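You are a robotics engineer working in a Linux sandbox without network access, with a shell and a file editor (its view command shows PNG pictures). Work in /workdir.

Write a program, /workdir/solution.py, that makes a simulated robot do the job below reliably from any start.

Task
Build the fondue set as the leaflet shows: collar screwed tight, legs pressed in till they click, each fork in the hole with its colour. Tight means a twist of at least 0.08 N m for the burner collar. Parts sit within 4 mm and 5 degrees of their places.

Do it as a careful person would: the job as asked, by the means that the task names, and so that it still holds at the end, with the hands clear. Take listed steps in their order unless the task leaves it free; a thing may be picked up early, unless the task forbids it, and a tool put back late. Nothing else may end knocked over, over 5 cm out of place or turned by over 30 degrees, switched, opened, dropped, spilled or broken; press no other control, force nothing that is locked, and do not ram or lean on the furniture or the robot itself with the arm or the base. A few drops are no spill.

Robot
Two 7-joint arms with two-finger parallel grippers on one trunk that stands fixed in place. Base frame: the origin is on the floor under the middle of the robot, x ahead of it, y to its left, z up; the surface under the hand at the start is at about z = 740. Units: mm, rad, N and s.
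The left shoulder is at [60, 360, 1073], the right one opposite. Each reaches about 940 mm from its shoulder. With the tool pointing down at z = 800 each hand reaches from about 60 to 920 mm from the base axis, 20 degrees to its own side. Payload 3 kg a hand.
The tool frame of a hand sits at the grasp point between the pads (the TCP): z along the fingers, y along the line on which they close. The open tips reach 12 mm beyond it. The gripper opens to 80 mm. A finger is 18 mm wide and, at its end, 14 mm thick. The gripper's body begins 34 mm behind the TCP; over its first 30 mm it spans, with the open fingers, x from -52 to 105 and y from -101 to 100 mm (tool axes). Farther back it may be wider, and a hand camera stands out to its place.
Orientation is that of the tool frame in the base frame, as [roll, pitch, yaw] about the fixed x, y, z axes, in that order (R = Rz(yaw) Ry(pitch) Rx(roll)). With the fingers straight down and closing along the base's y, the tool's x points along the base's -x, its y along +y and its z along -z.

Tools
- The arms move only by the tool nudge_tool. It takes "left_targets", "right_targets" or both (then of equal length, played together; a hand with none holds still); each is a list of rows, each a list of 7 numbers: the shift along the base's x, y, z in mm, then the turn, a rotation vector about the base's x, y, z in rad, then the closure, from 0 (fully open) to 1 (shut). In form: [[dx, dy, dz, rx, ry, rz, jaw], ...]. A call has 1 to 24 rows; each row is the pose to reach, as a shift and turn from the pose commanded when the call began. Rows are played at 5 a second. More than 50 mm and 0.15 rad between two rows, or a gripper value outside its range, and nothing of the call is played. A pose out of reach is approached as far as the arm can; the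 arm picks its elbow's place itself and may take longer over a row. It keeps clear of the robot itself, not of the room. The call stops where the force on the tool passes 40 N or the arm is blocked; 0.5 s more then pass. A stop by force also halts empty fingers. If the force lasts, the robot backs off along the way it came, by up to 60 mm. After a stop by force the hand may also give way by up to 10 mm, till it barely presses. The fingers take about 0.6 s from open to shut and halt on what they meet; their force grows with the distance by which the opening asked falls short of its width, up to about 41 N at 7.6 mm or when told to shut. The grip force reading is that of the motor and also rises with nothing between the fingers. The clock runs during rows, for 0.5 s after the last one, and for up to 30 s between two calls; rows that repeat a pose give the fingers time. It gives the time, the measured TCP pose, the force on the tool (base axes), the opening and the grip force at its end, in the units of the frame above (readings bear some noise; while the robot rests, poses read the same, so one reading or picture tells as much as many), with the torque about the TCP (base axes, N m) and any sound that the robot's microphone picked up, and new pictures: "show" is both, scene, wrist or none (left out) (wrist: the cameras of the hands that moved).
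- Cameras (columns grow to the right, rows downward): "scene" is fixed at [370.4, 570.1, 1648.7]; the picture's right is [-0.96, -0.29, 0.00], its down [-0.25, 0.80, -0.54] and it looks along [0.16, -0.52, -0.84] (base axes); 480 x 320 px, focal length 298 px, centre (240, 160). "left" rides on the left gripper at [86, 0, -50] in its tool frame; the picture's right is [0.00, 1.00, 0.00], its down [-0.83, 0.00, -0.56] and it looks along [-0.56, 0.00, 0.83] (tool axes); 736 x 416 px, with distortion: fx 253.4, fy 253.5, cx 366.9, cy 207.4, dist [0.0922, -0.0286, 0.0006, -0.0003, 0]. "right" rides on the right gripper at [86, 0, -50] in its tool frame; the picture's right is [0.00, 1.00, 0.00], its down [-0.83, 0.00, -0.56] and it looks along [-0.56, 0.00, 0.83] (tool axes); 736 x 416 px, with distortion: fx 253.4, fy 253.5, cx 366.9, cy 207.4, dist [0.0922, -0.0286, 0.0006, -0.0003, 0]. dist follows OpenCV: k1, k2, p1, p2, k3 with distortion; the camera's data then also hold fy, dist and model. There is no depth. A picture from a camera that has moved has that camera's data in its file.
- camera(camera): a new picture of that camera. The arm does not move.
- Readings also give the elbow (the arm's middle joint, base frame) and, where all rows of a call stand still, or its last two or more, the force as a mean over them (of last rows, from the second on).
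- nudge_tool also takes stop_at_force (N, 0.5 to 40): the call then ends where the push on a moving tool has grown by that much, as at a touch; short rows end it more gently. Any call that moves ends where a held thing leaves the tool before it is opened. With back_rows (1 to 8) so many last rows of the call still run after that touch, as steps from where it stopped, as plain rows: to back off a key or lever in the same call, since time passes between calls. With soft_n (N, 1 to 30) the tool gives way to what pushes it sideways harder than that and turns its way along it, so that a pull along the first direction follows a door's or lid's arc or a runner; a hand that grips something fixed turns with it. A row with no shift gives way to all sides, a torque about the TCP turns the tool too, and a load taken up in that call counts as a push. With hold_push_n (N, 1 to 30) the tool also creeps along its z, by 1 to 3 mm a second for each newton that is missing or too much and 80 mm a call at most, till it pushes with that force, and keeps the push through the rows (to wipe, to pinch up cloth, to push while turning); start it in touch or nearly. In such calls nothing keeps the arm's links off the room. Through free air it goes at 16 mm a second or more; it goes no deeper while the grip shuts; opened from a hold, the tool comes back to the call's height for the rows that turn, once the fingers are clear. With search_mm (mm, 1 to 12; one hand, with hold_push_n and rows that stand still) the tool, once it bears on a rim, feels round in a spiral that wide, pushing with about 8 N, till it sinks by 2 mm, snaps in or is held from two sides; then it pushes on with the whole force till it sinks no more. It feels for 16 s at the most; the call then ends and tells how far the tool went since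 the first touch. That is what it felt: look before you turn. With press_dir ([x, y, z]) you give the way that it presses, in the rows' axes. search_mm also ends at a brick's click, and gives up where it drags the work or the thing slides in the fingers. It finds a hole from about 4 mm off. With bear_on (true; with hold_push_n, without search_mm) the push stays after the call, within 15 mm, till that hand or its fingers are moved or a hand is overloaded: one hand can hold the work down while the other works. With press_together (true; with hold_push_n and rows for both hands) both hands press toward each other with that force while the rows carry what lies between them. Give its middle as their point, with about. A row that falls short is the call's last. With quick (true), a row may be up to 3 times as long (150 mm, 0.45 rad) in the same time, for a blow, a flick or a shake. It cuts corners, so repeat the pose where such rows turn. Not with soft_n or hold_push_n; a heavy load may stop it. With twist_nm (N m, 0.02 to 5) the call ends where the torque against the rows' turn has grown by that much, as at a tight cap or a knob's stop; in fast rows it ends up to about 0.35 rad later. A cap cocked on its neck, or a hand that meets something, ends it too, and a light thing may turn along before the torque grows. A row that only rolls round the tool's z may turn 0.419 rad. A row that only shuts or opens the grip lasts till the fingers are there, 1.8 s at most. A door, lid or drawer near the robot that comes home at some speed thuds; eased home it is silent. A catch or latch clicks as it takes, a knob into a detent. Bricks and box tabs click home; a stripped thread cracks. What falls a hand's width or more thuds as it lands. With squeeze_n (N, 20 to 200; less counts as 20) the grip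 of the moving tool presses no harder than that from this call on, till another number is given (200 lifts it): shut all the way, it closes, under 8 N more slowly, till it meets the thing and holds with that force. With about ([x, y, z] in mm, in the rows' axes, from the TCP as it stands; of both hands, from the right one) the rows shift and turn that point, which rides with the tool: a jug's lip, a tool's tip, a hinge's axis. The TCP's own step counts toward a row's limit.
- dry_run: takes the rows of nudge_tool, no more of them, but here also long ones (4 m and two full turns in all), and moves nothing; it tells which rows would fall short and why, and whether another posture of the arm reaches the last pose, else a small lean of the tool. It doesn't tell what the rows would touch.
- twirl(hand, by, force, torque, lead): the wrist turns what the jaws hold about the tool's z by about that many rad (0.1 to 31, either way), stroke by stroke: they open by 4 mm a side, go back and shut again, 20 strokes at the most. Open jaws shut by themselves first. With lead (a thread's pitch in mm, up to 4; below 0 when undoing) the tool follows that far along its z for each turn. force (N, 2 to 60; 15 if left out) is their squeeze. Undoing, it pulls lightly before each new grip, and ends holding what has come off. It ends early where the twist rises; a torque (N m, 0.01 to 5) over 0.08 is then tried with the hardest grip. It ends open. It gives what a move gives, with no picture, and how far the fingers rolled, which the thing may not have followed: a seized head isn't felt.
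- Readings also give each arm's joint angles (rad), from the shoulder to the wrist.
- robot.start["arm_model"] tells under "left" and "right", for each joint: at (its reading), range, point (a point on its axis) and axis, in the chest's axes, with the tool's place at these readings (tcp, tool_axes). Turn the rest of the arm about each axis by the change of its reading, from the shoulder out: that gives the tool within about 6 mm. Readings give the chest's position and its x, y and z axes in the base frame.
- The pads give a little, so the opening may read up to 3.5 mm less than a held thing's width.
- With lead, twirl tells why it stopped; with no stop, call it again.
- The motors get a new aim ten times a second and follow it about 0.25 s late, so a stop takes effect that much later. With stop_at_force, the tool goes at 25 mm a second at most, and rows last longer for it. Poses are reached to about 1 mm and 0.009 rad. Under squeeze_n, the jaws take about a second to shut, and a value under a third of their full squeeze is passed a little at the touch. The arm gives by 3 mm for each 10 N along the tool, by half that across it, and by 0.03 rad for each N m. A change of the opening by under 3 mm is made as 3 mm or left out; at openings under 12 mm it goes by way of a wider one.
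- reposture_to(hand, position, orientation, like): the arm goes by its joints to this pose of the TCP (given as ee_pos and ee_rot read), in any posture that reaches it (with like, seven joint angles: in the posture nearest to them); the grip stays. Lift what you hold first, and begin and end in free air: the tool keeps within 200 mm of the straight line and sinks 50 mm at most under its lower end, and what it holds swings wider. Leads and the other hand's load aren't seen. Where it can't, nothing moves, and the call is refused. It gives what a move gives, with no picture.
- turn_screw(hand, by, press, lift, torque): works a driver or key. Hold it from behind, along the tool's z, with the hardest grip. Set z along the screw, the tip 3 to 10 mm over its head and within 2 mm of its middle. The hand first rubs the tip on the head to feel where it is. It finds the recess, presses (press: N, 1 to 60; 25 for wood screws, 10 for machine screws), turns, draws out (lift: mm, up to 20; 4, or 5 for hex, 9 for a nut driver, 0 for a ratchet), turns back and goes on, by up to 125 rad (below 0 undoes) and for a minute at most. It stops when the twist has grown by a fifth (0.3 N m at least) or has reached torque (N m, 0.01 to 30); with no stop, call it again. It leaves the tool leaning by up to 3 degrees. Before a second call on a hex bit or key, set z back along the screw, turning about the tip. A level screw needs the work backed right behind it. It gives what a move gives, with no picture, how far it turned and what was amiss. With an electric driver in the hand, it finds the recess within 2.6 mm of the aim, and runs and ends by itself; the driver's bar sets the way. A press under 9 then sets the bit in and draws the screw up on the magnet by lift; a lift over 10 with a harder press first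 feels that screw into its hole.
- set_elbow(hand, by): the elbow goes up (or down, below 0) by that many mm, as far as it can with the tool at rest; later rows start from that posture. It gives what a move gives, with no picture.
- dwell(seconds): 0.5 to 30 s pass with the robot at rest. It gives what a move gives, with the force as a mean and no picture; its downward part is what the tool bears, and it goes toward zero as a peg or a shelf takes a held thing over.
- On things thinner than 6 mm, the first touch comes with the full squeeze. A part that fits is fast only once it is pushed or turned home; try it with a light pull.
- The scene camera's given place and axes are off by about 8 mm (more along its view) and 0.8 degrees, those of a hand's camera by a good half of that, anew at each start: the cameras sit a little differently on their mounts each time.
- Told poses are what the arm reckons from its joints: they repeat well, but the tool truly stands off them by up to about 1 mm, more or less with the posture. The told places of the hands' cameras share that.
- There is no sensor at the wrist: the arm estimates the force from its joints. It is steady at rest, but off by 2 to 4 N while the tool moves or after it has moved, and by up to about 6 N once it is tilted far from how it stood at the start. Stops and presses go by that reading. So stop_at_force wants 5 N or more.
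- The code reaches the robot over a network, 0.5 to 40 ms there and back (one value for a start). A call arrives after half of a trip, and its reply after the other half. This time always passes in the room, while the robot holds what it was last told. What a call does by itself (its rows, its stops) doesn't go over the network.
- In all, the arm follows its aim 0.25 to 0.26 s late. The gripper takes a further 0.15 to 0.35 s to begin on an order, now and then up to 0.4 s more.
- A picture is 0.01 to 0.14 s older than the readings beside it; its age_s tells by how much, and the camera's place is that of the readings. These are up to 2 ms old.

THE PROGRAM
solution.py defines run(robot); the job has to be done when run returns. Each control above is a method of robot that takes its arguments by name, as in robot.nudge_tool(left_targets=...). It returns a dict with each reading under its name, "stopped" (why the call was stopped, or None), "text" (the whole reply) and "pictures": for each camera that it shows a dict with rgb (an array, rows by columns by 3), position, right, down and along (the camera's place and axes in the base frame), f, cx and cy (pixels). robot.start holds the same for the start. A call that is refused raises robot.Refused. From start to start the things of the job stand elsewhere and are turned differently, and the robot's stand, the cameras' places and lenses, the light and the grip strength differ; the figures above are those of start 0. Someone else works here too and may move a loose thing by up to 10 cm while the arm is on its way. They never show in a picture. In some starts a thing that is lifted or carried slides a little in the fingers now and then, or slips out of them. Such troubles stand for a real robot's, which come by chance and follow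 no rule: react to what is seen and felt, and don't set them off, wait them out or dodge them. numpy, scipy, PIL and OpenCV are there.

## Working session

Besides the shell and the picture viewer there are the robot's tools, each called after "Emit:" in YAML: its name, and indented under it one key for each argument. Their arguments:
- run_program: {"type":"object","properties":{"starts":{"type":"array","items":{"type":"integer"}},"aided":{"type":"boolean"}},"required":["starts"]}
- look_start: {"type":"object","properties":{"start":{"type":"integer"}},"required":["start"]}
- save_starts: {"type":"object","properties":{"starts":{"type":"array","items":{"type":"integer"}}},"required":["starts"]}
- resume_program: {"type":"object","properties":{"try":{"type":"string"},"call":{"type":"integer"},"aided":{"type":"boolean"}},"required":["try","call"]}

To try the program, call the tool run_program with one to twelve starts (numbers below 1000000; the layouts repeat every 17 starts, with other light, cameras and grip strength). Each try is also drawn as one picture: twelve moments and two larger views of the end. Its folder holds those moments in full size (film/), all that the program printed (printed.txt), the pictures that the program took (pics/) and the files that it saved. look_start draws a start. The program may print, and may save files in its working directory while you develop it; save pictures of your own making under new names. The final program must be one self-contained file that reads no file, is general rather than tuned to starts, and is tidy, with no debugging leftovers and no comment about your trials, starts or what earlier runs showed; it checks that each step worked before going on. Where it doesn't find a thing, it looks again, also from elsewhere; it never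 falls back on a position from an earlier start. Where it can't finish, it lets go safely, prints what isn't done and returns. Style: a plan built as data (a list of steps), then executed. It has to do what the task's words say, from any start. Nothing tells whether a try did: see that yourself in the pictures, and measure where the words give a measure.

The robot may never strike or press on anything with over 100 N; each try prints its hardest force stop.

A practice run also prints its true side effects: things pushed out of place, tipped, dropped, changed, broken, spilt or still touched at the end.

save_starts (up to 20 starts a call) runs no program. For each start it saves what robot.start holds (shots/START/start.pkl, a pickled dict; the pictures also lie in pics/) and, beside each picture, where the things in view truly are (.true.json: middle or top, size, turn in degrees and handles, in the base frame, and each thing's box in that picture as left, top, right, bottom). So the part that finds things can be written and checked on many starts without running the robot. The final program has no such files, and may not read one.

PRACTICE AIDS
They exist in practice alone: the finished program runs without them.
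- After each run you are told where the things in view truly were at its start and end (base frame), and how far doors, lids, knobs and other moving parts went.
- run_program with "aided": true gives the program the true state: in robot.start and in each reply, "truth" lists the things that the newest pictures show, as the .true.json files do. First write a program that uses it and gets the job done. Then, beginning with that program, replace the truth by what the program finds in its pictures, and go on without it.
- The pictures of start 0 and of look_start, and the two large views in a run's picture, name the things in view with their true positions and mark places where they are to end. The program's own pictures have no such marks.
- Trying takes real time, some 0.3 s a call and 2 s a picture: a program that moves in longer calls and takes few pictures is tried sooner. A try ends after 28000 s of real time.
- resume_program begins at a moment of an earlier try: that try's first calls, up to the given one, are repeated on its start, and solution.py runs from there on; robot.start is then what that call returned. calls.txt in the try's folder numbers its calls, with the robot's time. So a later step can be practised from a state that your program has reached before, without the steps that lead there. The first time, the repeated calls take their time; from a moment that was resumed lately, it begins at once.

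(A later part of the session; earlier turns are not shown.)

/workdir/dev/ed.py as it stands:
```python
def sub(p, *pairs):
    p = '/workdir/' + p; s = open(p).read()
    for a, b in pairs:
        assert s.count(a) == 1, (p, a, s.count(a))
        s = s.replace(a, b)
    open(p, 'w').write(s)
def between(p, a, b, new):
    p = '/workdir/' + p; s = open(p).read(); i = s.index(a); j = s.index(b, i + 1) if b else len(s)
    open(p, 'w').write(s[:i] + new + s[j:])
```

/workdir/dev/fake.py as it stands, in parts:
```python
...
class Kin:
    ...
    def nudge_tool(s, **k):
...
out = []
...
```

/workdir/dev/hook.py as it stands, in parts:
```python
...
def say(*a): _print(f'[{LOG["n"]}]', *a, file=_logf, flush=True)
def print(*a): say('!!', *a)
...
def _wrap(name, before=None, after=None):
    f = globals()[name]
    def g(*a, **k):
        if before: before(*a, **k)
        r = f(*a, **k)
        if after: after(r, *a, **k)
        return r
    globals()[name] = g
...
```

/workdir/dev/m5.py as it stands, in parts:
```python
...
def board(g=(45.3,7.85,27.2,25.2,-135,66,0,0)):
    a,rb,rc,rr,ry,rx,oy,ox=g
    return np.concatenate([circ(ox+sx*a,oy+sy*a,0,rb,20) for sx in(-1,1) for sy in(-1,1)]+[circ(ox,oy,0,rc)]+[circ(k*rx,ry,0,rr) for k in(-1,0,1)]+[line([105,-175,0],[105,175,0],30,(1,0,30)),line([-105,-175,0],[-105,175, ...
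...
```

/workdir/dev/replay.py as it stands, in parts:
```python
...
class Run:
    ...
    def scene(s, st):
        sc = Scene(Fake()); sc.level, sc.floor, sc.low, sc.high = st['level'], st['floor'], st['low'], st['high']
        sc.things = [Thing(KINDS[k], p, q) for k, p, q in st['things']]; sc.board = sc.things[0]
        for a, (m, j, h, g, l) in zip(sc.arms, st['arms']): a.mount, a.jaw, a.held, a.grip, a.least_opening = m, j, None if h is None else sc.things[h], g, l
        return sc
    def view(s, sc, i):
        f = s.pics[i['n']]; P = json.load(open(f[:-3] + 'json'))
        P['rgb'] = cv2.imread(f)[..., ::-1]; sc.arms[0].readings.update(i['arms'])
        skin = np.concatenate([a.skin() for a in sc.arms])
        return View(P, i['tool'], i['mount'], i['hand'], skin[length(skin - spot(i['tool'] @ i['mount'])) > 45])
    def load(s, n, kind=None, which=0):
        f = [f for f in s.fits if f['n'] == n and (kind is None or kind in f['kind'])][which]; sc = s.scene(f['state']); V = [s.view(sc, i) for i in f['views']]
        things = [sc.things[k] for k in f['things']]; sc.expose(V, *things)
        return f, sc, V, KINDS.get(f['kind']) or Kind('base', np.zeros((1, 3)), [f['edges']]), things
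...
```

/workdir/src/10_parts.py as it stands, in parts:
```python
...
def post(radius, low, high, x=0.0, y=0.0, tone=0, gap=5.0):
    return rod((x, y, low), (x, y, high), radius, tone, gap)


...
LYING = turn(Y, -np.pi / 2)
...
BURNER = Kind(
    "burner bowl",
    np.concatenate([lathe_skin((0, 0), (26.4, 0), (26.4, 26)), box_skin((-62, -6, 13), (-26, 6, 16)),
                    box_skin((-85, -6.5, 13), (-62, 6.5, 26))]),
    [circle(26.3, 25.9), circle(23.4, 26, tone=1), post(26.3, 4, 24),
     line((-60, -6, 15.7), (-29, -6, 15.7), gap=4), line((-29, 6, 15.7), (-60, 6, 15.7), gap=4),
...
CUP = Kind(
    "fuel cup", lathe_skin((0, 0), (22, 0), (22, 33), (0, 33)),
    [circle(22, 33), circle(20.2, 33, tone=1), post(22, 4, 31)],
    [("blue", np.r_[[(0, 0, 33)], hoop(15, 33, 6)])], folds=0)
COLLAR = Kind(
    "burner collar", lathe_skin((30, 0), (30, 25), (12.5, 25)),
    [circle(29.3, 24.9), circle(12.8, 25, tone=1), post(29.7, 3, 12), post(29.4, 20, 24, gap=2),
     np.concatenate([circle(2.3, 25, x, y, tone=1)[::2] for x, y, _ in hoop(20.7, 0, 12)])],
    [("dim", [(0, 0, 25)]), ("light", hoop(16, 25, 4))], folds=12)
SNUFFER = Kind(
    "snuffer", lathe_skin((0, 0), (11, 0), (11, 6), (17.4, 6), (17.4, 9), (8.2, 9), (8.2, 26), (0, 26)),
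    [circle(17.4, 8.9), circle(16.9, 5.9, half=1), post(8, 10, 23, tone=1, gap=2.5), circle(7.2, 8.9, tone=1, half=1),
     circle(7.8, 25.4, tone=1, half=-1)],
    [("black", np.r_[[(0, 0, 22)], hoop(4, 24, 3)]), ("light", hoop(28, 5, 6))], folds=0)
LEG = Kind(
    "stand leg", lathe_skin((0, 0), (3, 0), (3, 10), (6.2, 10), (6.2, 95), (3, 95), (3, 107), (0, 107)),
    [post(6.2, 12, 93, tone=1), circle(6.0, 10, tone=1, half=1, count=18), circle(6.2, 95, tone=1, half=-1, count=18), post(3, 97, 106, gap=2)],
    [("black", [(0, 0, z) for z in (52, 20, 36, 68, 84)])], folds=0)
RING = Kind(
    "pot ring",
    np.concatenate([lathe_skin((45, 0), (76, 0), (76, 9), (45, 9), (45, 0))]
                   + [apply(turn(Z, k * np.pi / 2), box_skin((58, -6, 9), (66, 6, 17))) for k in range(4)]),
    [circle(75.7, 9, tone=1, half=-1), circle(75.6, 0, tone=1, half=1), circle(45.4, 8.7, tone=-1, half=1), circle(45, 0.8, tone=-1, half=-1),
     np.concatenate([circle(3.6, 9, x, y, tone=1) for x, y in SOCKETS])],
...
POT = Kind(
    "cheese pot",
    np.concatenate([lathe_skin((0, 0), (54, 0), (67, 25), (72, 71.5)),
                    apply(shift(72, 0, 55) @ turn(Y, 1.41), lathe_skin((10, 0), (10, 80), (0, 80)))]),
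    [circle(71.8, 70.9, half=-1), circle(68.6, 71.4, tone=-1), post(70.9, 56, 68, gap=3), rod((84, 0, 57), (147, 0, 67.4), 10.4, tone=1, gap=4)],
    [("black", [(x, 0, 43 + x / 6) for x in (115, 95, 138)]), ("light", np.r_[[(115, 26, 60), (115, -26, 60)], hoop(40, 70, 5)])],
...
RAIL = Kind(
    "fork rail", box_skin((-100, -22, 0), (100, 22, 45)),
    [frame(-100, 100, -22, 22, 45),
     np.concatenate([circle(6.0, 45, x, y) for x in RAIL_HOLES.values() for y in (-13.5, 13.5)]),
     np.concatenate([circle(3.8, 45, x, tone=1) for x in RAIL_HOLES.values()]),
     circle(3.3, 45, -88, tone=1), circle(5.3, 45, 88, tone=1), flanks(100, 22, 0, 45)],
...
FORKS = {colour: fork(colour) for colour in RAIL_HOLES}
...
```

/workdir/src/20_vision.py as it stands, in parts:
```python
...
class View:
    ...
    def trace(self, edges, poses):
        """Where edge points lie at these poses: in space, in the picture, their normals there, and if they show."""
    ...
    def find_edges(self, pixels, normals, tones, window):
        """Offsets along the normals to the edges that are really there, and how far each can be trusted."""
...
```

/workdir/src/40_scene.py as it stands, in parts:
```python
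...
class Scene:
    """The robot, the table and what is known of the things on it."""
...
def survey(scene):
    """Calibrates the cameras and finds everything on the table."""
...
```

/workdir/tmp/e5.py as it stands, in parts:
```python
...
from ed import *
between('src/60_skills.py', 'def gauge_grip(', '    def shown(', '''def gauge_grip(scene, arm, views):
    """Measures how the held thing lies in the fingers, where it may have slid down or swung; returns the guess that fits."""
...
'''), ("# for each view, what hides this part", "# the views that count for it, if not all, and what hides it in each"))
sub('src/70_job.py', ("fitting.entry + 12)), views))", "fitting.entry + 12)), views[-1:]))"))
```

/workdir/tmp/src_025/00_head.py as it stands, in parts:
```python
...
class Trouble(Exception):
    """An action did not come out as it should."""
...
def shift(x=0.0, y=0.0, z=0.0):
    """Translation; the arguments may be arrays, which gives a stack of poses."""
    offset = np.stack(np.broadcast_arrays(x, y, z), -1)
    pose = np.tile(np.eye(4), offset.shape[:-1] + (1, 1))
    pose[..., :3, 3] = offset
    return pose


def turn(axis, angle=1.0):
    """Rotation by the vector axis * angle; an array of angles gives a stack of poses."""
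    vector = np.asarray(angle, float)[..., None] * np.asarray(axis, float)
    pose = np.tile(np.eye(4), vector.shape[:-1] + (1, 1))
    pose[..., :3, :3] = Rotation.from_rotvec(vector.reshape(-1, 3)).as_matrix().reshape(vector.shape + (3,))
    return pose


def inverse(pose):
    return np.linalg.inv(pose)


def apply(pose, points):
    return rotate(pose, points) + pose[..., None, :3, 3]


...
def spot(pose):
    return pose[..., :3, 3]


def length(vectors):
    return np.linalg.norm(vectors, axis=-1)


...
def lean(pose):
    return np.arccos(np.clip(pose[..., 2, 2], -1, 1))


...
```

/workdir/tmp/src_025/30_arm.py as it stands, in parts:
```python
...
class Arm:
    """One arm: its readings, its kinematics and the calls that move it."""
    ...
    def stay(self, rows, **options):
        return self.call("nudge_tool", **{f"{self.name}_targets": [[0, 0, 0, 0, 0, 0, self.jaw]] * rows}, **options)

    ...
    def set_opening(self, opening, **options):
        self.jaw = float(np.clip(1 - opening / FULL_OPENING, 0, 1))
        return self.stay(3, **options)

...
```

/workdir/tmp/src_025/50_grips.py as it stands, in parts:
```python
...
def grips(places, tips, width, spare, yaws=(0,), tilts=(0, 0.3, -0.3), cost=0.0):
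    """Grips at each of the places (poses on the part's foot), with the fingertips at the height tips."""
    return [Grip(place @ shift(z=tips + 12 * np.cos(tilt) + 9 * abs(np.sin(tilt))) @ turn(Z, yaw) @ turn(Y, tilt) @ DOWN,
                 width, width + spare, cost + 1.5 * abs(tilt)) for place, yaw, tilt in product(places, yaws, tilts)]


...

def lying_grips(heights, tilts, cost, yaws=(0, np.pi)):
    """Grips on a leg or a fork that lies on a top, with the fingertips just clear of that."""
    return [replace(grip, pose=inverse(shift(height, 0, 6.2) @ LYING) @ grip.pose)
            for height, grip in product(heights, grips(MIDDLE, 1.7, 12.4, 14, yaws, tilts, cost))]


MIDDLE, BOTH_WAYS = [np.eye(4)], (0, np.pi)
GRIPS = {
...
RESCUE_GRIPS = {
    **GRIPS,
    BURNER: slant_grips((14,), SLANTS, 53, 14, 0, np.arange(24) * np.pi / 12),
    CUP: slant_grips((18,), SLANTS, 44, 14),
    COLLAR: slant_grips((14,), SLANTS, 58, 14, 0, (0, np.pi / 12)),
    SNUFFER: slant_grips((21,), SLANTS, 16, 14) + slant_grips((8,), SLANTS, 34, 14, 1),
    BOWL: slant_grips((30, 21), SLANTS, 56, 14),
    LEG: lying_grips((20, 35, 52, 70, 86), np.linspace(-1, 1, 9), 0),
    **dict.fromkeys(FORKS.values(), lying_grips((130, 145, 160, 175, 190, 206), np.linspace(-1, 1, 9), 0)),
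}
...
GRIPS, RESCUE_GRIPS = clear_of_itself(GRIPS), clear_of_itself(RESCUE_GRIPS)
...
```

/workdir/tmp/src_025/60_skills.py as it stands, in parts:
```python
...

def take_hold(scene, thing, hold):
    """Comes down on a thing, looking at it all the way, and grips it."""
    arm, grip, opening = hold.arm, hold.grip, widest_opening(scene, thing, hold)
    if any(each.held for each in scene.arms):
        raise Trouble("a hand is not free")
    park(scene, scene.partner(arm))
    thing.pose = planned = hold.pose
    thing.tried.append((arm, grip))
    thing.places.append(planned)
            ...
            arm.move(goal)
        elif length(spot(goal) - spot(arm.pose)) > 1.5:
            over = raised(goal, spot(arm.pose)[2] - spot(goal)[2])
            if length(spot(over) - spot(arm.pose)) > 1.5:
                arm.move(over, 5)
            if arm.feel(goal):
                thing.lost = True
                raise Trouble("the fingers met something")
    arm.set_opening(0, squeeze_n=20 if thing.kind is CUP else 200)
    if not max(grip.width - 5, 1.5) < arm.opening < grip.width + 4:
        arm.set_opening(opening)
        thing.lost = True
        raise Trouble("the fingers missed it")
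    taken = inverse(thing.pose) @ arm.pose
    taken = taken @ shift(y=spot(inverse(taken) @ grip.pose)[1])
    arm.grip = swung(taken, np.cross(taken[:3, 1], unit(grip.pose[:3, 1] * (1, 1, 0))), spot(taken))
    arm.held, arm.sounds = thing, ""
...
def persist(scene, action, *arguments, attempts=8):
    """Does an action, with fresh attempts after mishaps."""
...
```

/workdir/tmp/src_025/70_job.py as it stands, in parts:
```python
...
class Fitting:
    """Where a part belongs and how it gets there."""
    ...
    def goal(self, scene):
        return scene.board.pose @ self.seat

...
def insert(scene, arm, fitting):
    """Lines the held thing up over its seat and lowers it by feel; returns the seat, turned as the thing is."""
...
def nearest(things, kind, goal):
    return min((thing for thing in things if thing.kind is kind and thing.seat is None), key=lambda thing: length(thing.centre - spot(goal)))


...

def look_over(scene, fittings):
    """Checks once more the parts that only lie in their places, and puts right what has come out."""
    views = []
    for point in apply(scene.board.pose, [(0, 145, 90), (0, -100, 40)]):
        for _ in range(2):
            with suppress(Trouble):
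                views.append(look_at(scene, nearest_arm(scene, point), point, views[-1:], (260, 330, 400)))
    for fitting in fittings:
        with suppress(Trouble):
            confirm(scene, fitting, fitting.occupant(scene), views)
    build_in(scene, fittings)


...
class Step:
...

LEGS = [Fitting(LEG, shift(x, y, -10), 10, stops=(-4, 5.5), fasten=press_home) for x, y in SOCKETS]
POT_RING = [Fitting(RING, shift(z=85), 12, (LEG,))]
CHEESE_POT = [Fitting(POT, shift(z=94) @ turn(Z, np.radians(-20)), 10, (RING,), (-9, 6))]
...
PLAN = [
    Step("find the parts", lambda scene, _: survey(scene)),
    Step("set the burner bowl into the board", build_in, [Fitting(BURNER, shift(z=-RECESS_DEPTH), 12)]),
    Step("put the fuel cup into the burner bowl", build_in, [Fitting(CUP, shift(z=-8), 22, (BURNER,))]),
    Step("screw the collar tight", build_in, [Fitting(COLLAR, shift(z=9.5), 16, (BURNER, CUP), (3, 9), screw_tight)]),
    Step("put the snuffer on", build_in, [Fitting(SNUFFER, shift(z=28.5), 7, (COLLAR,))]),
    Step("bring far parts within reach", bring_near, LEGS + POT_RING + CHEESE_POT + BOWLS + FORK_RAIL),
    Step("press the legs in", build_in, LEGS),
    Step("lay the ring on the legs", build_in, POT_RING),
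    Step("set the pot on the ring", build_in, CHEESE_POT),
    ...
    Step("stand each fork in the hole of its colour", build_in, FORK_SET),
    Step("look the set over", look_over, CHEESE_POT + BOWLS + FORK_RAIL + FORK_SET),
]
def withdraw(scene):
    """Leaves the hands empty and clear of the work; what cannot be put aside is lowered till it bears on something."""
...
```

```bash
cd /workdir; python3 - <<'E'
import sys; sys.path.insert(0,'dev')
from ed import *
between('src/50_grips.py', 'def lying_grips', 'MIDDLE, BOTH', '''def lying_grips(heights, tilts, cost, yaws=(0, np.pi), tips=(1.7,)):
    """Grips on a leg or a fork that lies on a top, with the fingertips just clear of that."""
    return [replace(grip, pose=inverse(shift(height, 0, 6.2) @ LYING) @ grip.pose)
            for height, tip in product(heights, tips) for grip in grips(MIDDLE, tip, 12.4, 14, yaws, tilts, cost + tip - tips[0])]


''')
sub('src/50_grips.py', ('lying_grips((20, 35, 52, 70, 86), np.linspace(-1, 1, 9), 0)', 'lying_grips((16, 24, 35, 52, 70, 81, 89), np.linspace(-1, 1, 9), 0, tips=(1.7, 4.2))'),
    ('lying_grips((130, 145, 160, 175, 190, 206), np.linspace(-1, 1, 9), 0)', 'lying_grips((130, 145, 160, 175, 190, 206), np.linspace(-1, 1, 9), 0, tips=(1.7, 4.2))'))
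sub('src/60_skills.py', ('''def take_hold(''', '''def check_ends(view, leg):
    """Makes sure that a lying leg has its foot where it is thought to be: the peg there is the thicker one."""
    near, far = sorted((leg.pose, leg.pose @ shift(z=105) @ turn(X, np.pi)), key=lambda pose: length(spot(pose) - spot(view.camera)))
    _, pixels, normals, seen = view.trace(post(3.35, 2, 8, gap=0.7), near)
    excess = np.median(view.find_edges(pixels, 1.4 * normals, np.zeros(len(pixels)), 2.5)[0].reshape(2, -1), 1).mean()
    if seen.all() and leg.pose is not (near if excess > 0 else far):
        leg.pose = near if excess > 0 else far
        raise Trouble("it lies the other way round")


def take_hold('''), ('''    arm.set_opening(0, squeeze_n=20''', '''    if thing.kind is LEG and lean(thing.pose) > 0.6:
        check_ends(views[-1], thing)
    arm.set_opening(0, squeeze_n=20'''))
sub('src/70_job.py', ('''def look_over(scene, fittings):
    """Checks once more the parts that only lie in their places, and puts right what has come out."""
    views = []
    for point in apply(scene.board.pose, [(0, 145, 90), (0, -100, 40)]):''', '''def look_over(sights, scene, fittings):
    """Checks once more, looking at some points over the board, parts that only lie in their places; puts right what has come out."""
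    views = []
    for point in apply(scene.board.pose, sights):'''),
('''LEGS = [Fitting''', '''LID = [Fitting(SNUFFER, shift(z=28.5), 7, (COLLAR,))]
LEGS = [Fitting'''),
('build_in, [Fitting(SNUFFER, shift(z=28.5), 7, (COLLAR,))]),', 'build_in, LID),'),
('''    Step("lay the ring''', '''    Step("see that the snuffer still sits", partial(look_over, [(0, 0, 40)]), LID),
    Step("lay the ring'''),
('look_over, CHEESE_POT', 'partial(look_over, [(0, 145, 90), (0, -100, 40)]), CHEESE_POT'))
E
cat > dev/drops.py <<'E'
import random
_rng = random.Random(); DROP = dict(rows=None, arm=None)
CHANCE = {'stand leg': 1, 'pot ring': 1, 'cheese pot': .7}; LIFT = .5; LAST = 'cheese pot'
_done = set()
def _arm_drop(r, sc, th, h):
    DROP.update(rows=None)
    if th not in _done and DROP.get('on'):
        _done.add(th)
        if _rng.random() < CHANCE.get(th.kind.name, 0): DROP.update(rows=2 if _rng.random() < LIFT else _rng.randint(7, 20), arm=h.arm)
_wrap('take_hold', None, _arm_drop)
_wrap('line_up', lambda *a: DROP.update(rows=None))
_call = Arm.call
def _c(arm, control, **k):
    key = arm.name + '_targets'
    if DROP['rows'] is not None and arm is DROP['arm'] and arm.held and key in k and len(k) == 1:
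        rows = k[key]
        if DROP['rows'] < len(rows):
            n, DROP['rows'] = DROP['rows'], None; jaw = max(0, 1 - (arm.opening + 6) / 80)
            rows = (rows + [rows[-1]] * 3)[:min(n + 3, 24)]; rows = rows[:n] + [r[:6] + [jaw] for r in rows[n:]]
            th = arm.held; arm.readings.update(arm.robot.nudge_tool(**{key: rows})); arm.readings.update(arm.robot.nudge_tool(**{key: [[0] * 6 + [jaw]] * 3}))
            say('DROP', th.kind.name, 'at', spot(arm.pose).round())
            r = arm.stay(5); return dict(r, stopped='injected')
        DROP['rows'] -= len(rows)
    return _call(arm, control, **k)
Arm.call = _c
def dev_run(robot):
    sc = Scene(robot); survey(sc); failed = set()
    NEED = {CUP: BURNER, COLLAR: CUP, SNUFFER: COLLAR, RING: LEG, POT: RING, **dict.fromkeys(FORKS.values(), RAIL)}
    for step in PLAN[1:-1]:
        DROP['on'] = step.action is build_in
        if step.action is bring_near: continue
        if step.action is not build_in: step.action(sc, step.fittings); continue
        for f in step.fittings:
            if NEED.get(f.kind) in failed: failed.add(f.kind); continue
            th = nearest([t for t in sc.things if not getattr(t, 'dead', 0)], f.kind, f.goal(sc))
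            try: persist(sc, put_in, f, th, attempts=7); say('RESULT ok', f.kind.name)
            except Trouble as e:
                say('RESULT FAILED', f.kind.name, e); failed.add(f.kind); th.dead = True
                for t in sc.things: t.lost = False
                withdraw(sc)
        if f.kind.name == LAST: break
    withdraw(sc)
E
cat dev/build.sh; dev/build.sh dev/hook.py dev/drops.py; cd dev; cat > t55.py <<'E'
from replay import *
R = Run('025_start30')
for n in (417, 461, 688):
    f, sc, V, kind, th = R.load(n, 'leg', 0); th[0].pose = f['best']
    try: check_ends(V[-1], th[0]); print(n, 'same')
    except Trouble as e: print(n, e)
print({k.name: len(v) for k, v in RESCUE_GRIPS.items()})
E
python3 t55.py; OMP_NUM_THREADS=1 python3 fake.py 3 | tail -5
```

```text
#!/bin/bash
# usage: build.sh [extra dev files...]
cd /workdir; cat src/*.py "$@" > solution.py; python3 -m py_compile solution.py && wc -l solution.py
2221 solution.py
417 same
461 it lies the other way round
688 same
{'burner bowl': 436, 'fuel cup': 28, 'burner collar': 56, 'snuffer': 54, 'stand leg': 215, 'pot ring': 12, 'cheese pot': 54, 'pickle bowl': 46, 'fork rail': 176, 'red fork': 143, 'yellow fork': 143, 'green fork': 143, 'blue fork': 143, 'white fork': 143, 'purple fork': 143}
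3: snuR0.5 bowR1.0 > bowR1.1 > R0.4 R0.4 R0.4 R0.3 {260,90} {260,90} rinR0.4 potR0.9 {360,90} bowR0.9 bowR1.1 bowR1.2 raiL4.2 purL2.8(74,200) > purL1.7(74,200) {360,76} whiL4.0(74,150) > whiL1.7(74,200) {280,61} bluL2.7(74,200) {280,61} greL5.2(74,150) > greL1.6(74,200) {360,59} yelL0.5(74,153) {360,59} redL0.6(74,153) {360,74} {260,90} {260,90} {260,88} {260,90} | 1017s sim 73s
```

Emit:
run_program:
  starts: [34,35,36,37]
  aided: true

```text
start 34: the program ran to its end; ended at 1673 s after 838 calls; force stops 0; side effects: none; picture: runs/026_start34/film.png
truly, at the start (base frame, mm): fondue board middle [667.0, -30.0, 761.0], turned -89.0 degrees; burner bowl middle [495.0, -261.0, 753.0], turned -99.0 degrees; fuel cup middle [461.0, -187.0, 756.0], turned -175.0 degrees; snuffer middle [471.0, -9.0, 753.0], turned -75.0 degrees; pot ring middle [518.0, -458.0, 748.0], turned -22.0 degrees; cheese pot middle [766.0, -388.0, 778.0], turned 90.0 degrees; fork rail middle [745.0, 340.0, 762.0], turned -177.0 degrees; red dipping fork middle [531.0, 318.0, 760.0], turned -95.0 degrees; yellow dipping fork middle [540.0, 420.0, 760.0], turned -95.0 degrees; green dipping fork middle [526.0, 250.0, 760.0], turned -95.0 degrees; blue dipping fork middle [537.0, 386.0, 760.0], turned -95.0 degrees; white dipping fork middle [528.0, 284.0, 760.0], turned -95.0 degrees; purple dipping fork middle [534.0, 352.0, 760.0], turned -95.0 degrees; pickle bowl middle [826.0, 214.0, 761.0], turned -136.0 degrees; pickle bowl middle [846.0, 87.0, 761.0], turned 131.0 degrees; pickle bowl middle [839.0, -168.0, 761.0], turned -43.0 degrees
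truly, at the end (base frame, mm): fondue board middle [667.0, -30.0, 761.0], turned -89.0 degrees; burner bowl middle [638.0, -32.0, 767.0], turned -88.0 degrees; snuffer middle [668.0, -30.0, 807.0], turned -118.0 degrees; pot ring middle [667.0, -29.0, 860.0], turned 1.0 degrees; cheese pot middle [699.0, -36.0, 898.0], turned 64.0 degrees; fork rail middle [745.0, 340.0, 762.0], turned -177.0 degrees; red dipping fork middle [531.0, 318.0, 760.0], turned -95.0 degrees; yellow dipping fork middle [540.0, 420.0, 760.0], turned -95.0 degrees; green dipping fork middle [526.0, 250.0, 760.0], turned -95.0 degrees; blue dipping fork middle [537.0, 386.0, 760.0], turned -95.0 degrees; white dipping fork middle [528.0, 284.0, 760.0], turned -95.0 degrees; purple dipping fork middle [534.0, 352.0, 760.0], turned -95.0 degrees; pickle bowl middle [826.0, 214.0, 761.0], turned -136.0 degrees; pickle bowl middle [846.0, 87.0, 761.0], turned 131.0 degrees; pickle bowl middle [839.0, -168.0, 761.0], turned -43.0 degrees; burner collar middle [667.0, -31.0, 787.0], turned -120.0 degrees

start 35: the program ran to its end; ended at 1617 s after 758 calls; force stops 1, the hardest at 54 N; side effects: w leg0 on the floor; picture: runs/026_start35/film.png
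truly, at the start (base frame, mm): fondue board middle [560.0, 9.0, 761.0], turned -90.0 degrees; burner bowl middle [411.0, -242.0, 753.0], turned -80.0 degrees; fuel cup middle [361.0, -126.0, 756.0], turned -82.0 degrees; snuffer middle [373.0, 26.0, 753.0], turned -90.0 degrees; pot ring middle [412.0, -409.0, 748.0], turned -53.0 degrees; cheese pot middle [668.0, -433.0, 778.0], turned -36.0 degrees; fork rail middle [821.0, 232.0, 762.0], turned 84.0 degrees; red dipping fork middle [577.0, 340.0, 760.0], turned -98.0 degrees; yellow dipping fork middle [590.0, 441.0, 760.0], turned -98.0 degrees; green dipping fork middle [568.0, 273.0, 760.0], turned -98.0 degrees; blue dipping fork middle [586.0, 407.0, 760.0], turned -98.0 degrees; white dipping fork middle [572.0, 306.0, 760.0], turned -98.0 degrees; purple dipping fork middle [581.0, 374.0, 760.0], turned -98.0 degrees; pickle bowl middle [748.0, 79.0, 761.0], turned -125.0 degrees; pickle bowl middle [705.0, -245.0, 761.0], turned -5.0 degrees; pickle bowl middle [738.0, -23.0, 761.0], turned -87.0 degrees
truly, at the end (base frame, mm): fondue board middle [561.0, 10.0, 761.0], turned -90.0 degrees; burner bowl middle [532.0, 9.0, 767.0], turned -92.0 degrees; snuffer middle [562.0, 9.0, 807.0], turned -128.0 degrees; pot ring middle [412.0, -409.0, 748.0], turned -53.0 degrees; cheese pot middle [668.0, -433.0, 778.0], turned -36.0 degrees; fork rail middle [821.0, 232.0, 762.0], turned 84.0 degrees; red dipping fork middle [577.0, 340.0, 760.0], turned -98.0 degrees; yellow dipping fork middle [590.0, 441.0, 760.0], turned -98.0 degrees; green dipping fork middle [568.0, 273.0, 760.0], turned -98.0 degrees; blue dipping fork middle [586.0, 407.0, 760.0], turned -98.0 degrees; white dipping fork middle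 [572.0, 306.0, 760.0], turned -98.0 degrees; purple dipping fork middle [581.0, 374.0, 760.0], turned -98.0 degrees; pickle bowl middle [748.0, 79.0, 761.0], turned -125.0 degrees; pickle bowl middle [705.0, -245.0, 761.0], turned -5.0 degrees; pickle bowl middle [738.0, -23.0, 761.0], turned -87.0 degrees; burner collar middle [561.0, 9.0, 787.0], turned -92.0 degrees

start 36: the program ran to its end; ended at 1412 s after 694 calls; force stops 0; side effects: none; picture: runs/026_start36/film.png
truly, at the start (base frame, mm): fondue board middle [661.0, 8.0, 761.0], turned -90.0 degrees; burner bowl middle [548.0, -281.0, 753.0], turned -157.0 degrees; fuel cup middle [499.0, -167.0, 756.0], turned -59.0 degrees; snuffer middle [495.0, 20.0, 753.0], turned -3.0 degrees; pot ring middle [593.0, -466.0, 748.0], turned -11.0 degrees; cheese pot middle [836.0, -392.0, 778.0], turned -13.0 degrees; fork rail middle [929.0, 359.0, 762.0], turned 62.0 degrees; red dipping fork middle [640.0, 364.0, 760.0], turned -106.0 degrees; yellow dipping fork middle [669.0, 462.0, 760.0], turned -106.0 degrees; green dipping fork middle [621.0, 298.0, 760.0], turned -106.0 degrees; blue dipping fork middle [659.0, 429.0, 760.0], turned -106.0 degrees; white dipping fork middle [631.0, 331.0, 760.0], turned -106.0 degrees; purple dipping fork middle [650.0, 396.0, 760.0], turned -106.0 degrees; pickle bowl middle [834.0, 131.0, 761.0], turned -152.0 degrees; pickle bowl middle [833.0, 21.0, 761.0], turned -35.0 degrees; pickle bowl middle [842.0, -182.0, 761.0], turned -7.0 degrees
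truly, at the end (base frame, mm): fondue board middle [661.0, 8.0, 761.0], turned -90.0 degrees; burner bowl middle [631.0, 7.0, 767.0], turned -90.0 degrees; snuffer middle [661.0, 8.0, 807.0], turned -19.0 degrees; pot ring middle [662.0, 8.0, 860.0], turned -1.0 degrees; cheese pot middle [700.0, -7.0, 898.0], turned 71.0 degrees; fork rail middle [929.0, 359.0, 762.0], turned 62.0 degrees; red dipping fork middle [640.0, 364.0, 760.0], turned -106.0 degrees; yellow dipping fork middle [669.0, 462.0, 760.0], turned -106.0 degrees; green dipping fork middle [621.0, 298.0, 760.0], turned -106.0 degrees; blue dipping fork middle [659.0, 429.0, 760.0], turned -106.0 degrees; white dipping fork middle [631.0, 331.0, 760.0], turned -106.0 degrees; purple dipping fork middle [650.0, 396.0, 760.0], turned -106.0 degrees; pickle bowl middle [834.0, 131.0, 761.0], turned -152.0 degrees; pickle bowl middle [833.0, 21.0, 761.0], turned -35.0 degrees; pickle bowl middle [842.0, -182.0, 761.0], turned -7.0 degrees; burner collar middle [661.0, 7.0, 787.0], turned 90.0 degrees

start 37: the program ran to its end; ended at 1244 s after 626 calls; force stops 0; side effects: none; picture: runs/026_start37/film.png
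truly, at the start (base frame, mm): fondue board middle [663.0, -200.0, 761.0], turned -90.0 degrees; burner bowl middle [531.0, -456.0, 753.0], turned -78.0 degrees; fuel cup middle [487.0, -364.0, 756.0], turned -55.0 degrees; snuffer middle [748.0, -416.0, 753.0], turned -142.0 degrees; pot ring middle [541.0, -661.0, 748.0], turned 57.0 degrees; cheese pot middle [793.0, -640.0, 778.0], turned 86.0 degrees; fork rail middle [873.0, 186.0, 762.0], turned -47.0 degrees; red dipping fork middle [643.0, 142.0, 760.0], turned -86.0 degrees; yellow dipping fork middle [635.0, 244.0, 760.0], turned -86.0 degrees; green dipping fork middle [649.0, 74.0, 760.0], turned -86.0 degrees; blue dipping fork middle [638.0, 210.0, 760.0], turned -86.0 degrees; white dipping fork middle [646.0, 108.0, 760.0], turned -86.0 degrees; purple dipping fork middle [640.0, 176.0, 760.0], turned -86.0 degrees; pickle bowl middle [802.0, 37.0, 761.0], turned 82.0 degrees; pickle bowl middle [827.0, -101.0, 761.0], turned 13.0 degrees; pickle bowl middle [862.0, -233.0, 761.0], turned 179.0 degrees
truly, at the end (base frame, mm): fondue board middle [663.0, -200.0, 761.0], turned -90.0 degrees; burner bowl middle [634.0, -201.0, 767.0], turned -89.0 degrees; snuffer middle [663.0, -200.0, 807.0], turned -126.0 degrees; pot ring middle [664.0, -199.0, 860.0], turned -180.0 degrees; cheese pot middle [700.0, -211.0, 898.0], turned 69.0 degrees; fork rail middle [873.0, 186.0, 762.0], turned -47.0 degrees; red dipping fork middle [643.0, 142.0, 760.0], turned -86.0 degrees; yellow dipping fork middle [635.0, 244.0, 760.0], turned -86.0 degrees; green dipping fork middle [649.0, 74.0, 760.0], turned -86.0 degrees; blue dipping fork middle [638.0, 210.0, 760.0], turned -86.0 degrees; white dipping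 fork middle [646.0, 108.0, 760.0], turned -86.0 degrees; purple dipping fork middle [640.0, 176.0, 760.0], turned -86.0 degrees; pickle bowl middle [802.0, 37.0, 761.0], turned 82.0 degrees; pickle bowl middle [827.0, -101.0, 761.0], turned 13.0 degrees; pickle bowl middle [862.0, -233.0, 761.0], turned 179.0 degrees; burner collar middle [663.0, -201.0, 787.0], turned 151.0 degrees
```

```bash
cd /workdir; for s in 34 35 36 37; do echo "== $s"; grep -E 'DROP|RESULT (F|ok (stand|pot|cheese))|!!|found again|rescue|fallen|passed its' runs/026_start$s/log.txt | sed -e 's/stand leg/leg/; s/ None//; s/mishap: //; s/  */ /g' | cut -c1-130 | grep -v "slipped out"; done
```

```text
== 34
[77] !! it is not where it was
[89] fallen burner bowl 2 160 0.31 [ 489. -332. 753.] 1 (0.4, [489.0, -332.0, 753.0], 0)
[92] fallen burner bowl 3 30 0.32 [ 489. -332. 753.] 0 (0.5, [489.0, -332.0, 753.0], 0)
[92] found again burner bowl [ 488.7 -331.9 753.2] lean 0 board [-185. -298. -13.] (0.4, [489.0, -332.0, 753.0], 0)
[201] DROP leg at [487. 52. 891.]
[210] fallen leg 2 160 0.04 [483. 55. 801.] 3
[227] fallen leg 4 160 0.15 [480. 59. 799.] 9
[235] fallen leg 5 30 0.17 [480. 59. 798.] 10
[235] found again leg [480.1 59. 798.3] lean 10 board [-186. 92. 32.]
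[268] RESULT ok leg
[278] DROP leg at [482. 88. 864.]
[279] !! the right arm was stopped: injected
[292] !! it needs a better grip
[314] RESULT ok leg
[326] DROP leg at [476. 122. 864.]
[327] !! the left arm was stopped: injected
[370] !! it needs a better grip
[390] RESULT ok leg
[408] DROP leg at [470. 158. 863.]
[409] !! the left arm was stopped: injected
[536] !! it needs a better grip
[558] RESULT ok leg
[582] DROP pot ring at [ 498. -347. 867.]
[594] fallen pot ring 2 160 0.28 [ 560. -430. 749.] 0 (1.5, [559.0, -430.0, 748.0], 0)
[598] fallen pot ring 3 30 0.29 [ 559. -430. 749.] 0 (1.3, [559.0, -430.0, 748.0], 0)
[598] found again pot ring [ 559.5 -429.6 748.7] lean 0 board [-114. -397. -18.] (0.9, [559.0, -430.0, 748.0], 0)
[622] RESULT ok pot ring
[637] DROP cheese pot at [ 752. -337. 931.]
[645] fallen cheese pot 2 160 0.67 [ 760. -339. 780.] 0 (2.0, [759.0, -339.0, 778.0], 0)
[649] fallen cheese pot 3 30 0.63 [ 760. -339. 780.] 0 (2.0, [759.0, -339.0, 778.0], 0)
[649] found again cheese pot [ 760.3 -339.5 778.9] lean 0 board [ 88. -311. 13.] (1.6, [759.0, -339.0, 778.0], 0)
[693] !! it does not sit right
[729] fallen cheese pot 2 160 0.05 [695. -42. 899.] 7 (6.4, [699.0, -37.0, 898.0], 7)
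[737] fallen cheese pot 4 160 0.05 [697. -39. 898.] 7 (3.9, [699.0, -36.0, 898.0], 7)
[746] fallen cheese pot 2 160 0.03 [708. -40. 901.] 8 (10.1, [699.0, -36.0, 898.0], 7)
[754] fallen cheese pot 2 160 0.03 [701. -34. 899.] 10 (3.4, [699.0, -36.0, 898.0], 7)
[767] fallen cheese pot 2 160 0.00 [620. 69. 912.] 4 (132.1, [699.0, -36.0, 898.0], 7)
[775] fallen cheese pot 2 160 0.04 [426. 289. 815.] 23 (432.2, [699.0, -36.0, 898.0], 7)
[789] fallen cheese pot 2 160 0.02 [ 915. -157. 821.] 26 (258.6, [699.0, -36.0, 898.0], 7)
[797] fallen cheese pot 2 160 0.03 [ 429. -213. 781.] 2 (343.1, [699.0, -36.0, 898.0], 7)
[809] fallen cheese pot 2 160 0.00
[816] fallen cheese pot 2 160 0.00
[827] fallen cheese pot 2 160 0.00
[836] fallen cheese pot 2 160 0.01 [ 419. -495. 787.] 3 (549.2, [699.0, -36.0, 898.0], 7)
[836] !! the cheese pot cannot be found
[836] RESULT FAILED cheese pot the cheese pot cannot be found
== 35
[188] DROP leg at [409. 81. 864.]
[189] !! the left arm was stopped: injected
[239] !! it needs a better grip
[260] RESULT ok leg
[278] DROP leg at [410. 116. 863.]
[279] !! the left arm was stopped: injected
[383] l {} [609.2 -34. 882.5] F [ 7. -1.1 0.6] op 4.5 | stopped in row 3 (left hand): the force on the tool passed its limit at 54
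[383] !! the left arm was stopped: stopped in row 3 (left hand): the force on the tool passed its limit at 54 N (the readings are 
[385] !! the left arm finds no way
[385] !! the left arm finds no way
[385] !! the left arm finds no way
[385] !! the left arm finds no way
[385] !! the left arm finds no way
[385] RESULT FAILED leg the left arm finds no way
[411] DROP leg at [412. 152. 863.]
[419] fallen leg 2 160 0.33 [433. -5. 756.] 80
[429] fallen leg 3 30 0.22 [437. -8. 747.] 88
[429] found again leg [436.8 -7.9 747.4] lean 89 board [-123. -18. -18.]
[429] rescue leg
[434] !! the left arm finds no way
[434] rescue leg
[435] !! the right arm finds no way
[435] rescue leg
[445] !! it lies the other way round
[446] rescue leg
[491] fallen leg 2 160 0.34 [405. -33. 748.] 88
[495] fallen leg 3 30 0.28 [405. -35. 747.] 89
[495] found again leg [405.4 -35.2 747. ] lean 89 board [-154. -46. -18.]
[520] RESULT ok leg
[535] !! it is not where it was
[546] fallen leg 2 160 0.12 [415. 192. 803.] 2
[550] fallen leg 3 30 0.18 [415. 193. 803.] 1
[550] found again leg [415.5 192.8 802.6] lean 1 board [-146. 183. 38.]
[556] !! it is not where it was
[572] fallen leg 2 160 0.26 [420. 198. 802.] 7
[577] fallen leg 3 30 0.17 [418. 196. 803.] 3
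[577] found again leg [417.5 195.9 803.4] lean 3 board [-144. 186. 38.]
[597] DROP leg at [446. 135. 890.]
[614] fallen leg 2 160 0.05 [439. 124. 746.] 90
[622] fallen leg 4 160 0.04 [439. 115. 747.] 89
[629] fallen leg 2 160 0.04 [439. 134. 747.] 90
[643] fallen leg 2 160 0.05 [606. -58. 786.] 70
[657] fallen leg 2 160 0.10 [778. 206. 747.] 90
[661] fallen leg 3 30 0.09 [786. 204. 747.] 90
[678] fallen leg 2 160 0.24 [626. -88. 774.] 90
[681] fallen leg 3 30 0.24 [626. -87. 774.] 89
[681] found again leg [626. -87.1 773.6] lean 90 board [ 67. -96. 8.]
[711] !! it needs a better grip
[728] RESULT ok leg
== 36
[181] DROP leg at [598. 80. 892.]
[198] fallen leg 2 160 0.25 [631. 88. 771.] 87
[202] fallen leg 3 30 0.27 [629. 88. 775.] 87
[202] found again leg [628.6 88.2 775. ] lean 88 board [-33. 79. 9.]
[213] !! it lies the other way round
[260] !! it needs a better grip
[277] RESULT ok leg
[291] DROP leg at [576. 73. 920.]
[308] fallen leg 2 160 0.25 [579. 40. 782.] 74
[313] fallen leg 3 30 0.22 [579. 40. 781.] 76
[313] found again leg [579. 40.4 781.5] lean 76 board [-83. 32. 16.]
[344] !! it needs a better grip
[361] RESULT ok leg
[381] DROP leg at [576. 96. 891.]
[391] fallen leg 2 160 0.28 [592. 64. 775.] 86
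[401] fallen leg 3 30 0.29 [594. 63. 772.] 88
[401] found again leg [593.8 63.1 772.4] lean 88 board [-68. 54. 7.]
[461] RESULT ok leg
[482] DROP leg at [501. 210. 890.]
[500] fallen leg 2 160 0.38 [498. 213. 800.] 0
[504] fallen leg 3 30 0.41 [498. 213. 800.] 0
[504] found again leg [498.3 213. 800.2] lean 0 board [-164. 203. 34.]
[526] RESULT ok leg
[559] !! it is not where it was
[568] fallen pot ring 2 160 0.33 [ 632. -390. 749.] 0 (1.1, [631.0, -390.0, 748.0], 0)
[572] fallen pot ring 3 30 0.33 [ 631. -390. 749.] 0 (1.2, [631.0, -390.0, 748.0], 0)
[572] found again pot ring [ 631.4 -390.3 749. ] lean 0 board [ -28. -399. -16.] (1.1, [631.0, -390.0, 748.0], 0)
[585] DROP pot ring at [ 613. -265. 822.]
[594] fallen pot ring 2 160 0.26 [ 642. -335. 749.] 0 (1.3, [641.0, -335.0, 748.0], 0)
[598] fallen pot ring 3 30 0.27 [ 642. -335. 749.] 0 (1.3, [641.0, -335.0, 748.0], 0)
[598] found again pot ring [ 641.6 -334.7 749. ] lean 0 board [ -18. -343. -16.] (1.2, [641.0, -335.0, 748.0], 0)
[618] RESULT ok pot ring
[629] DROP cheese pot at [ 786. -390. 840.]
[638] fallen cheese pot 2 160 0.68 [ 833. -395. 780.] 0 (1.8, [833.0, -394.0, 778.0], 0)
[648] fallen cheese pot 3 30 0.67 [ 833. -395. 779.] 0 (1.2, [833.0, -394.0, 778.0], 0)
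[648] found again cheese pot [ 833.5 -394.5 779.2] lean 0 board [ 174. -402. 13.] (1.4, [833.0, -394.0, 778.0], 0)
[689] RESULT ok cheese pot
== 37
[198] DROP leg at [ 485. -109. 862.]
[199] !! the right arm was stopped: injected
[251] !! it needs a better grip
[267] RESULT ok leg
[279] DROP leg at [487. -78. 920.]
[289] fallen leg 2 160 0.14 [485. -76. 801.] 1
[293] fallen leg 3 30 0.16 [485. -77. 802.] 1
[293] found again leg [484.7 -76.6 801.6] lean 2 board [-178. 123. 36.]
[318] RESULT ok leg
[330] DROP leg at [ 560. -104. 889.]
[340] fallen leg 2 160 0.35 [ 537. -172. 762.] 64
[344] fallen leg 3 30 0.35 [ 537. -172. 763.] 64
[344] found again leg [ 536.8 -172.5 765.6] lean 65 board [-126. 27. -0.]
[372] !! it needs a better grip
[399] RESULT ok leg
[419] DROP leg at [489. -5. 863.]
[420] !! the right arm was stopped: injected
[470] !! it needs a better grip
[483] RESULT ok leg
[513] DROP pot ring at [ 507. -611. 789.]
[521] fallen pot ring 2 160 0.27 [ 541. -661. 749.] 0 (0.9, [540.0, -661.0, 748.0], 0)
[526] fallen pot ring 3 30 0.28 [ 540. -661. 749.] 0 (0.7, [540.0, -661.0, 748.0], 0)
[526] found again pot ring [ 540.4 -660.7 748.6] lean 0 board [-122. -461. -17.] (0.7, [540.0, -661.0, 748.0], 0)
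[549] RESULT ok pot ring
[560] DROP cheese pot at [ 684. -632. 839.]
[573] fallen cheese pot 2 160 0.67 [ 788. -639. 779.] 0 (1.7, [787.0, -639.0, 778.0], 0)
[577] fallen cheese pot 3 30 0.67 [ 788. -639. 779.] 0 (1.4, [787.0, -639.0, 778.0], 0)
[577] found again cheese pot [ 787.5 -638.4 778.8] lean 0 board [ 126. -438. 14.] (1.1, [787.0, -639.0, 778.0], 0)
[622] RESULT ok cheese pot
```

```bash
cd /workdir; awk -F'[][]' '$2>=278 && $2<=386' runs/026_start35/log.txt | grep -vE "fit (board|base|pickle)" | sed -e 's/stand leg/leg/; s/  */ /g' | cut -c1-150 | awk 'NR<45 || NR>85' | head -90
```

```text
[278] DROP leg at [410. 116. 863.]
[279] !! mishap: the left arm was stopped: injected
[279] insert
[282] fit leg x1 0.36 d [1.36 0.05 0.58] [0.8 2.6 0. ]
[282] fit leg x1 0.37 d [0.41 0.29 0.12] [0.2 0.4 0.2]
[282] GRIP changed [ 2.56 -0.37 30.81] [0.8 2.58 0.03] op 4.5
[284] fit leg x1 0.36 d [-0.01 0.19 -0.07] [-0.4 -0.4 0.2]
[284] fit leg x1 0.36 d [0.63 0.11 0.19] [-0.1 0.9 0.1]
[297] fit leg x2 0.34 d [-0.16 -0.35 0.3 ] [-4. -0.1 -0. ]
[297] fit leg x2 0.50 d [-1.09 -0.25 1.7 ] [-0.1 -1. -0.4]
[297] GRIP changed [-1.11 -0.26 0.2 ] [ 0.09 52.83 -0.4 ] op 4.2
[300] fit leg x2 0.40 d [-0.49 0.5 -1.85] [-0.3 0.9 1.4]
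[300] fit leg x2 0.32 d [-0.55 0.4 -0.27] [ 0.3 -0.1 0.3]
[303] fit leg x2 0.40 d [ 0.28 0.19 -0.19] [ 0.1 0.4 -0.1]
[303] fit leg x2 0.56 d [ 0.23 -1.04 0.03] [-1.2 2.8 1.6]
[303] GRIP changed [-1.04 -1.09 -0.76] [-1.33 11.93 1.51] op 4.2
[306] fit leg x2 0.53 d [ 1.15 -0.31 1.2 ] [-0.3 1.8 -0.2]
[306] fit leg x2 0.50 d [-0.97 -0.25 -0.53] [-0.3 1.7 -0.1]
[309] fit leg x2 0.53 d [-0.29 0. 0.43] [-0. 0.5 -0.2]
[309] fit leg x2 0.55 d [-0.46 0.02 0.18] [-0.1 1.3 -0.1]
[311] l {'stop_at_force': 7} [606.6 -36.8 873.8] F [3.3 0.7 0.2] op 4.2 | stopped in row 4 
[314] l {'stop_at_force': 7} [607.5 -36.8 873.7] F [3.2 0.4 0.1] op 4.2 | stopped in row 4 
[317] l {'stop_at_force': 7} [606.6 -35.3 873.8] F [ 3.7 0.4 -0.1] op 4.2 | stopped in row 4 
[320] l {'stop_at_force': 7} [606. -36.4 873.3] F [3. 0.2 0.9] op 4.2 | stopped in row 4 
[323] l {'stop_at_force': 7} [605.5 -37.8 873.2] F [ 3.7 -0.7 0.3] op 4.2 | stopped in row 4 
[326] l {'stop_at_force': 7} [606.5 -37.6 873. ] F [ 3.1 -1. 0.8] op 4.2 | stopped in row 4 
[329] l {'stop_at_force': 7} [608.3 -37.3 872.8] F [ 4.2 -1.6 2. ] op 4.2 | stopped in row 4 
[332] l {'stop_at_force': 7} [608.3 -35.8 872.3] F [ 5.9 -1.6 0.6] op 4.2 | stopped in row 5 
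[335] l {'stop_at_force': 7} [606.9 -35.3 872.2] F [ 4.3 -0.2 0.2] op 4.2 | stopped in row 5 
[338] l {'stop_at_force': 7} [604.6 -35.5 871.7] F [ 6. -0.9 0.3] op 4.2 | stopped in row 5 
[341] l {'stop_at_force': 7} [604.2 -37. 871.3] F [ 4.2 0.3 -1.3] op 4.5 | stopped in row 5 
[344] l {'stop_at_force': 7} [604.4 -37.9 870.9] F [ 5.2 0.3 -0.7] op 4.5 | stopped in row 6 
[347] l {'stop_at_force': 7} [607.2 -38.2 871.5] F [ 4.7 -0.7 -0.6] op 4.5 | stopped in row 5 
[350] l {'stop_at_force': 7} [607.2 -38.5 871.2] F [5.3 0.5 0.1] op 4.5 | stopped in row 5 
[363] fit leg x3 0.56 d [-1.07 -0.16 -2.43] [-0. 5.9 -1.2]
[363] fit leg x3 0.43 d [ 0.57 -0.05 -0.38] [-0.1 1.1 -0.1]
[363] GRIP changed [-1.21 -0.31 -2.28] [-0.01 5.88 -1.17] op 4.5
[372] fit leg x3 0.48 d [-0.31 0.03 0.38] [-0. 1. -0.]
[372] fit leg x3 0.50 d [1.95 0.03 2.11] [-0.1 1.5 -0.1]
[381] fit leg x3 0.50 d [-0.19 0.23 1.01] [ 0. 0.8 -0. ]
[381] fit leg x3 0.52 d [1.59 0.06 1.93] [-0.1 0.8 0.1]
[383] l {} [609.2 -34. 882.5] F [ 7. -1.1 0.6] op 4.5 | stopped in row 3 (left hand): the force on the tool passed its limit at 54 N (the readings are
[383] !! mishap: the left arm was stopped: stopped in row 3 (left hand): the force on the tool passed its limit at 54 N (the readings are from after t
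[385] insert
```

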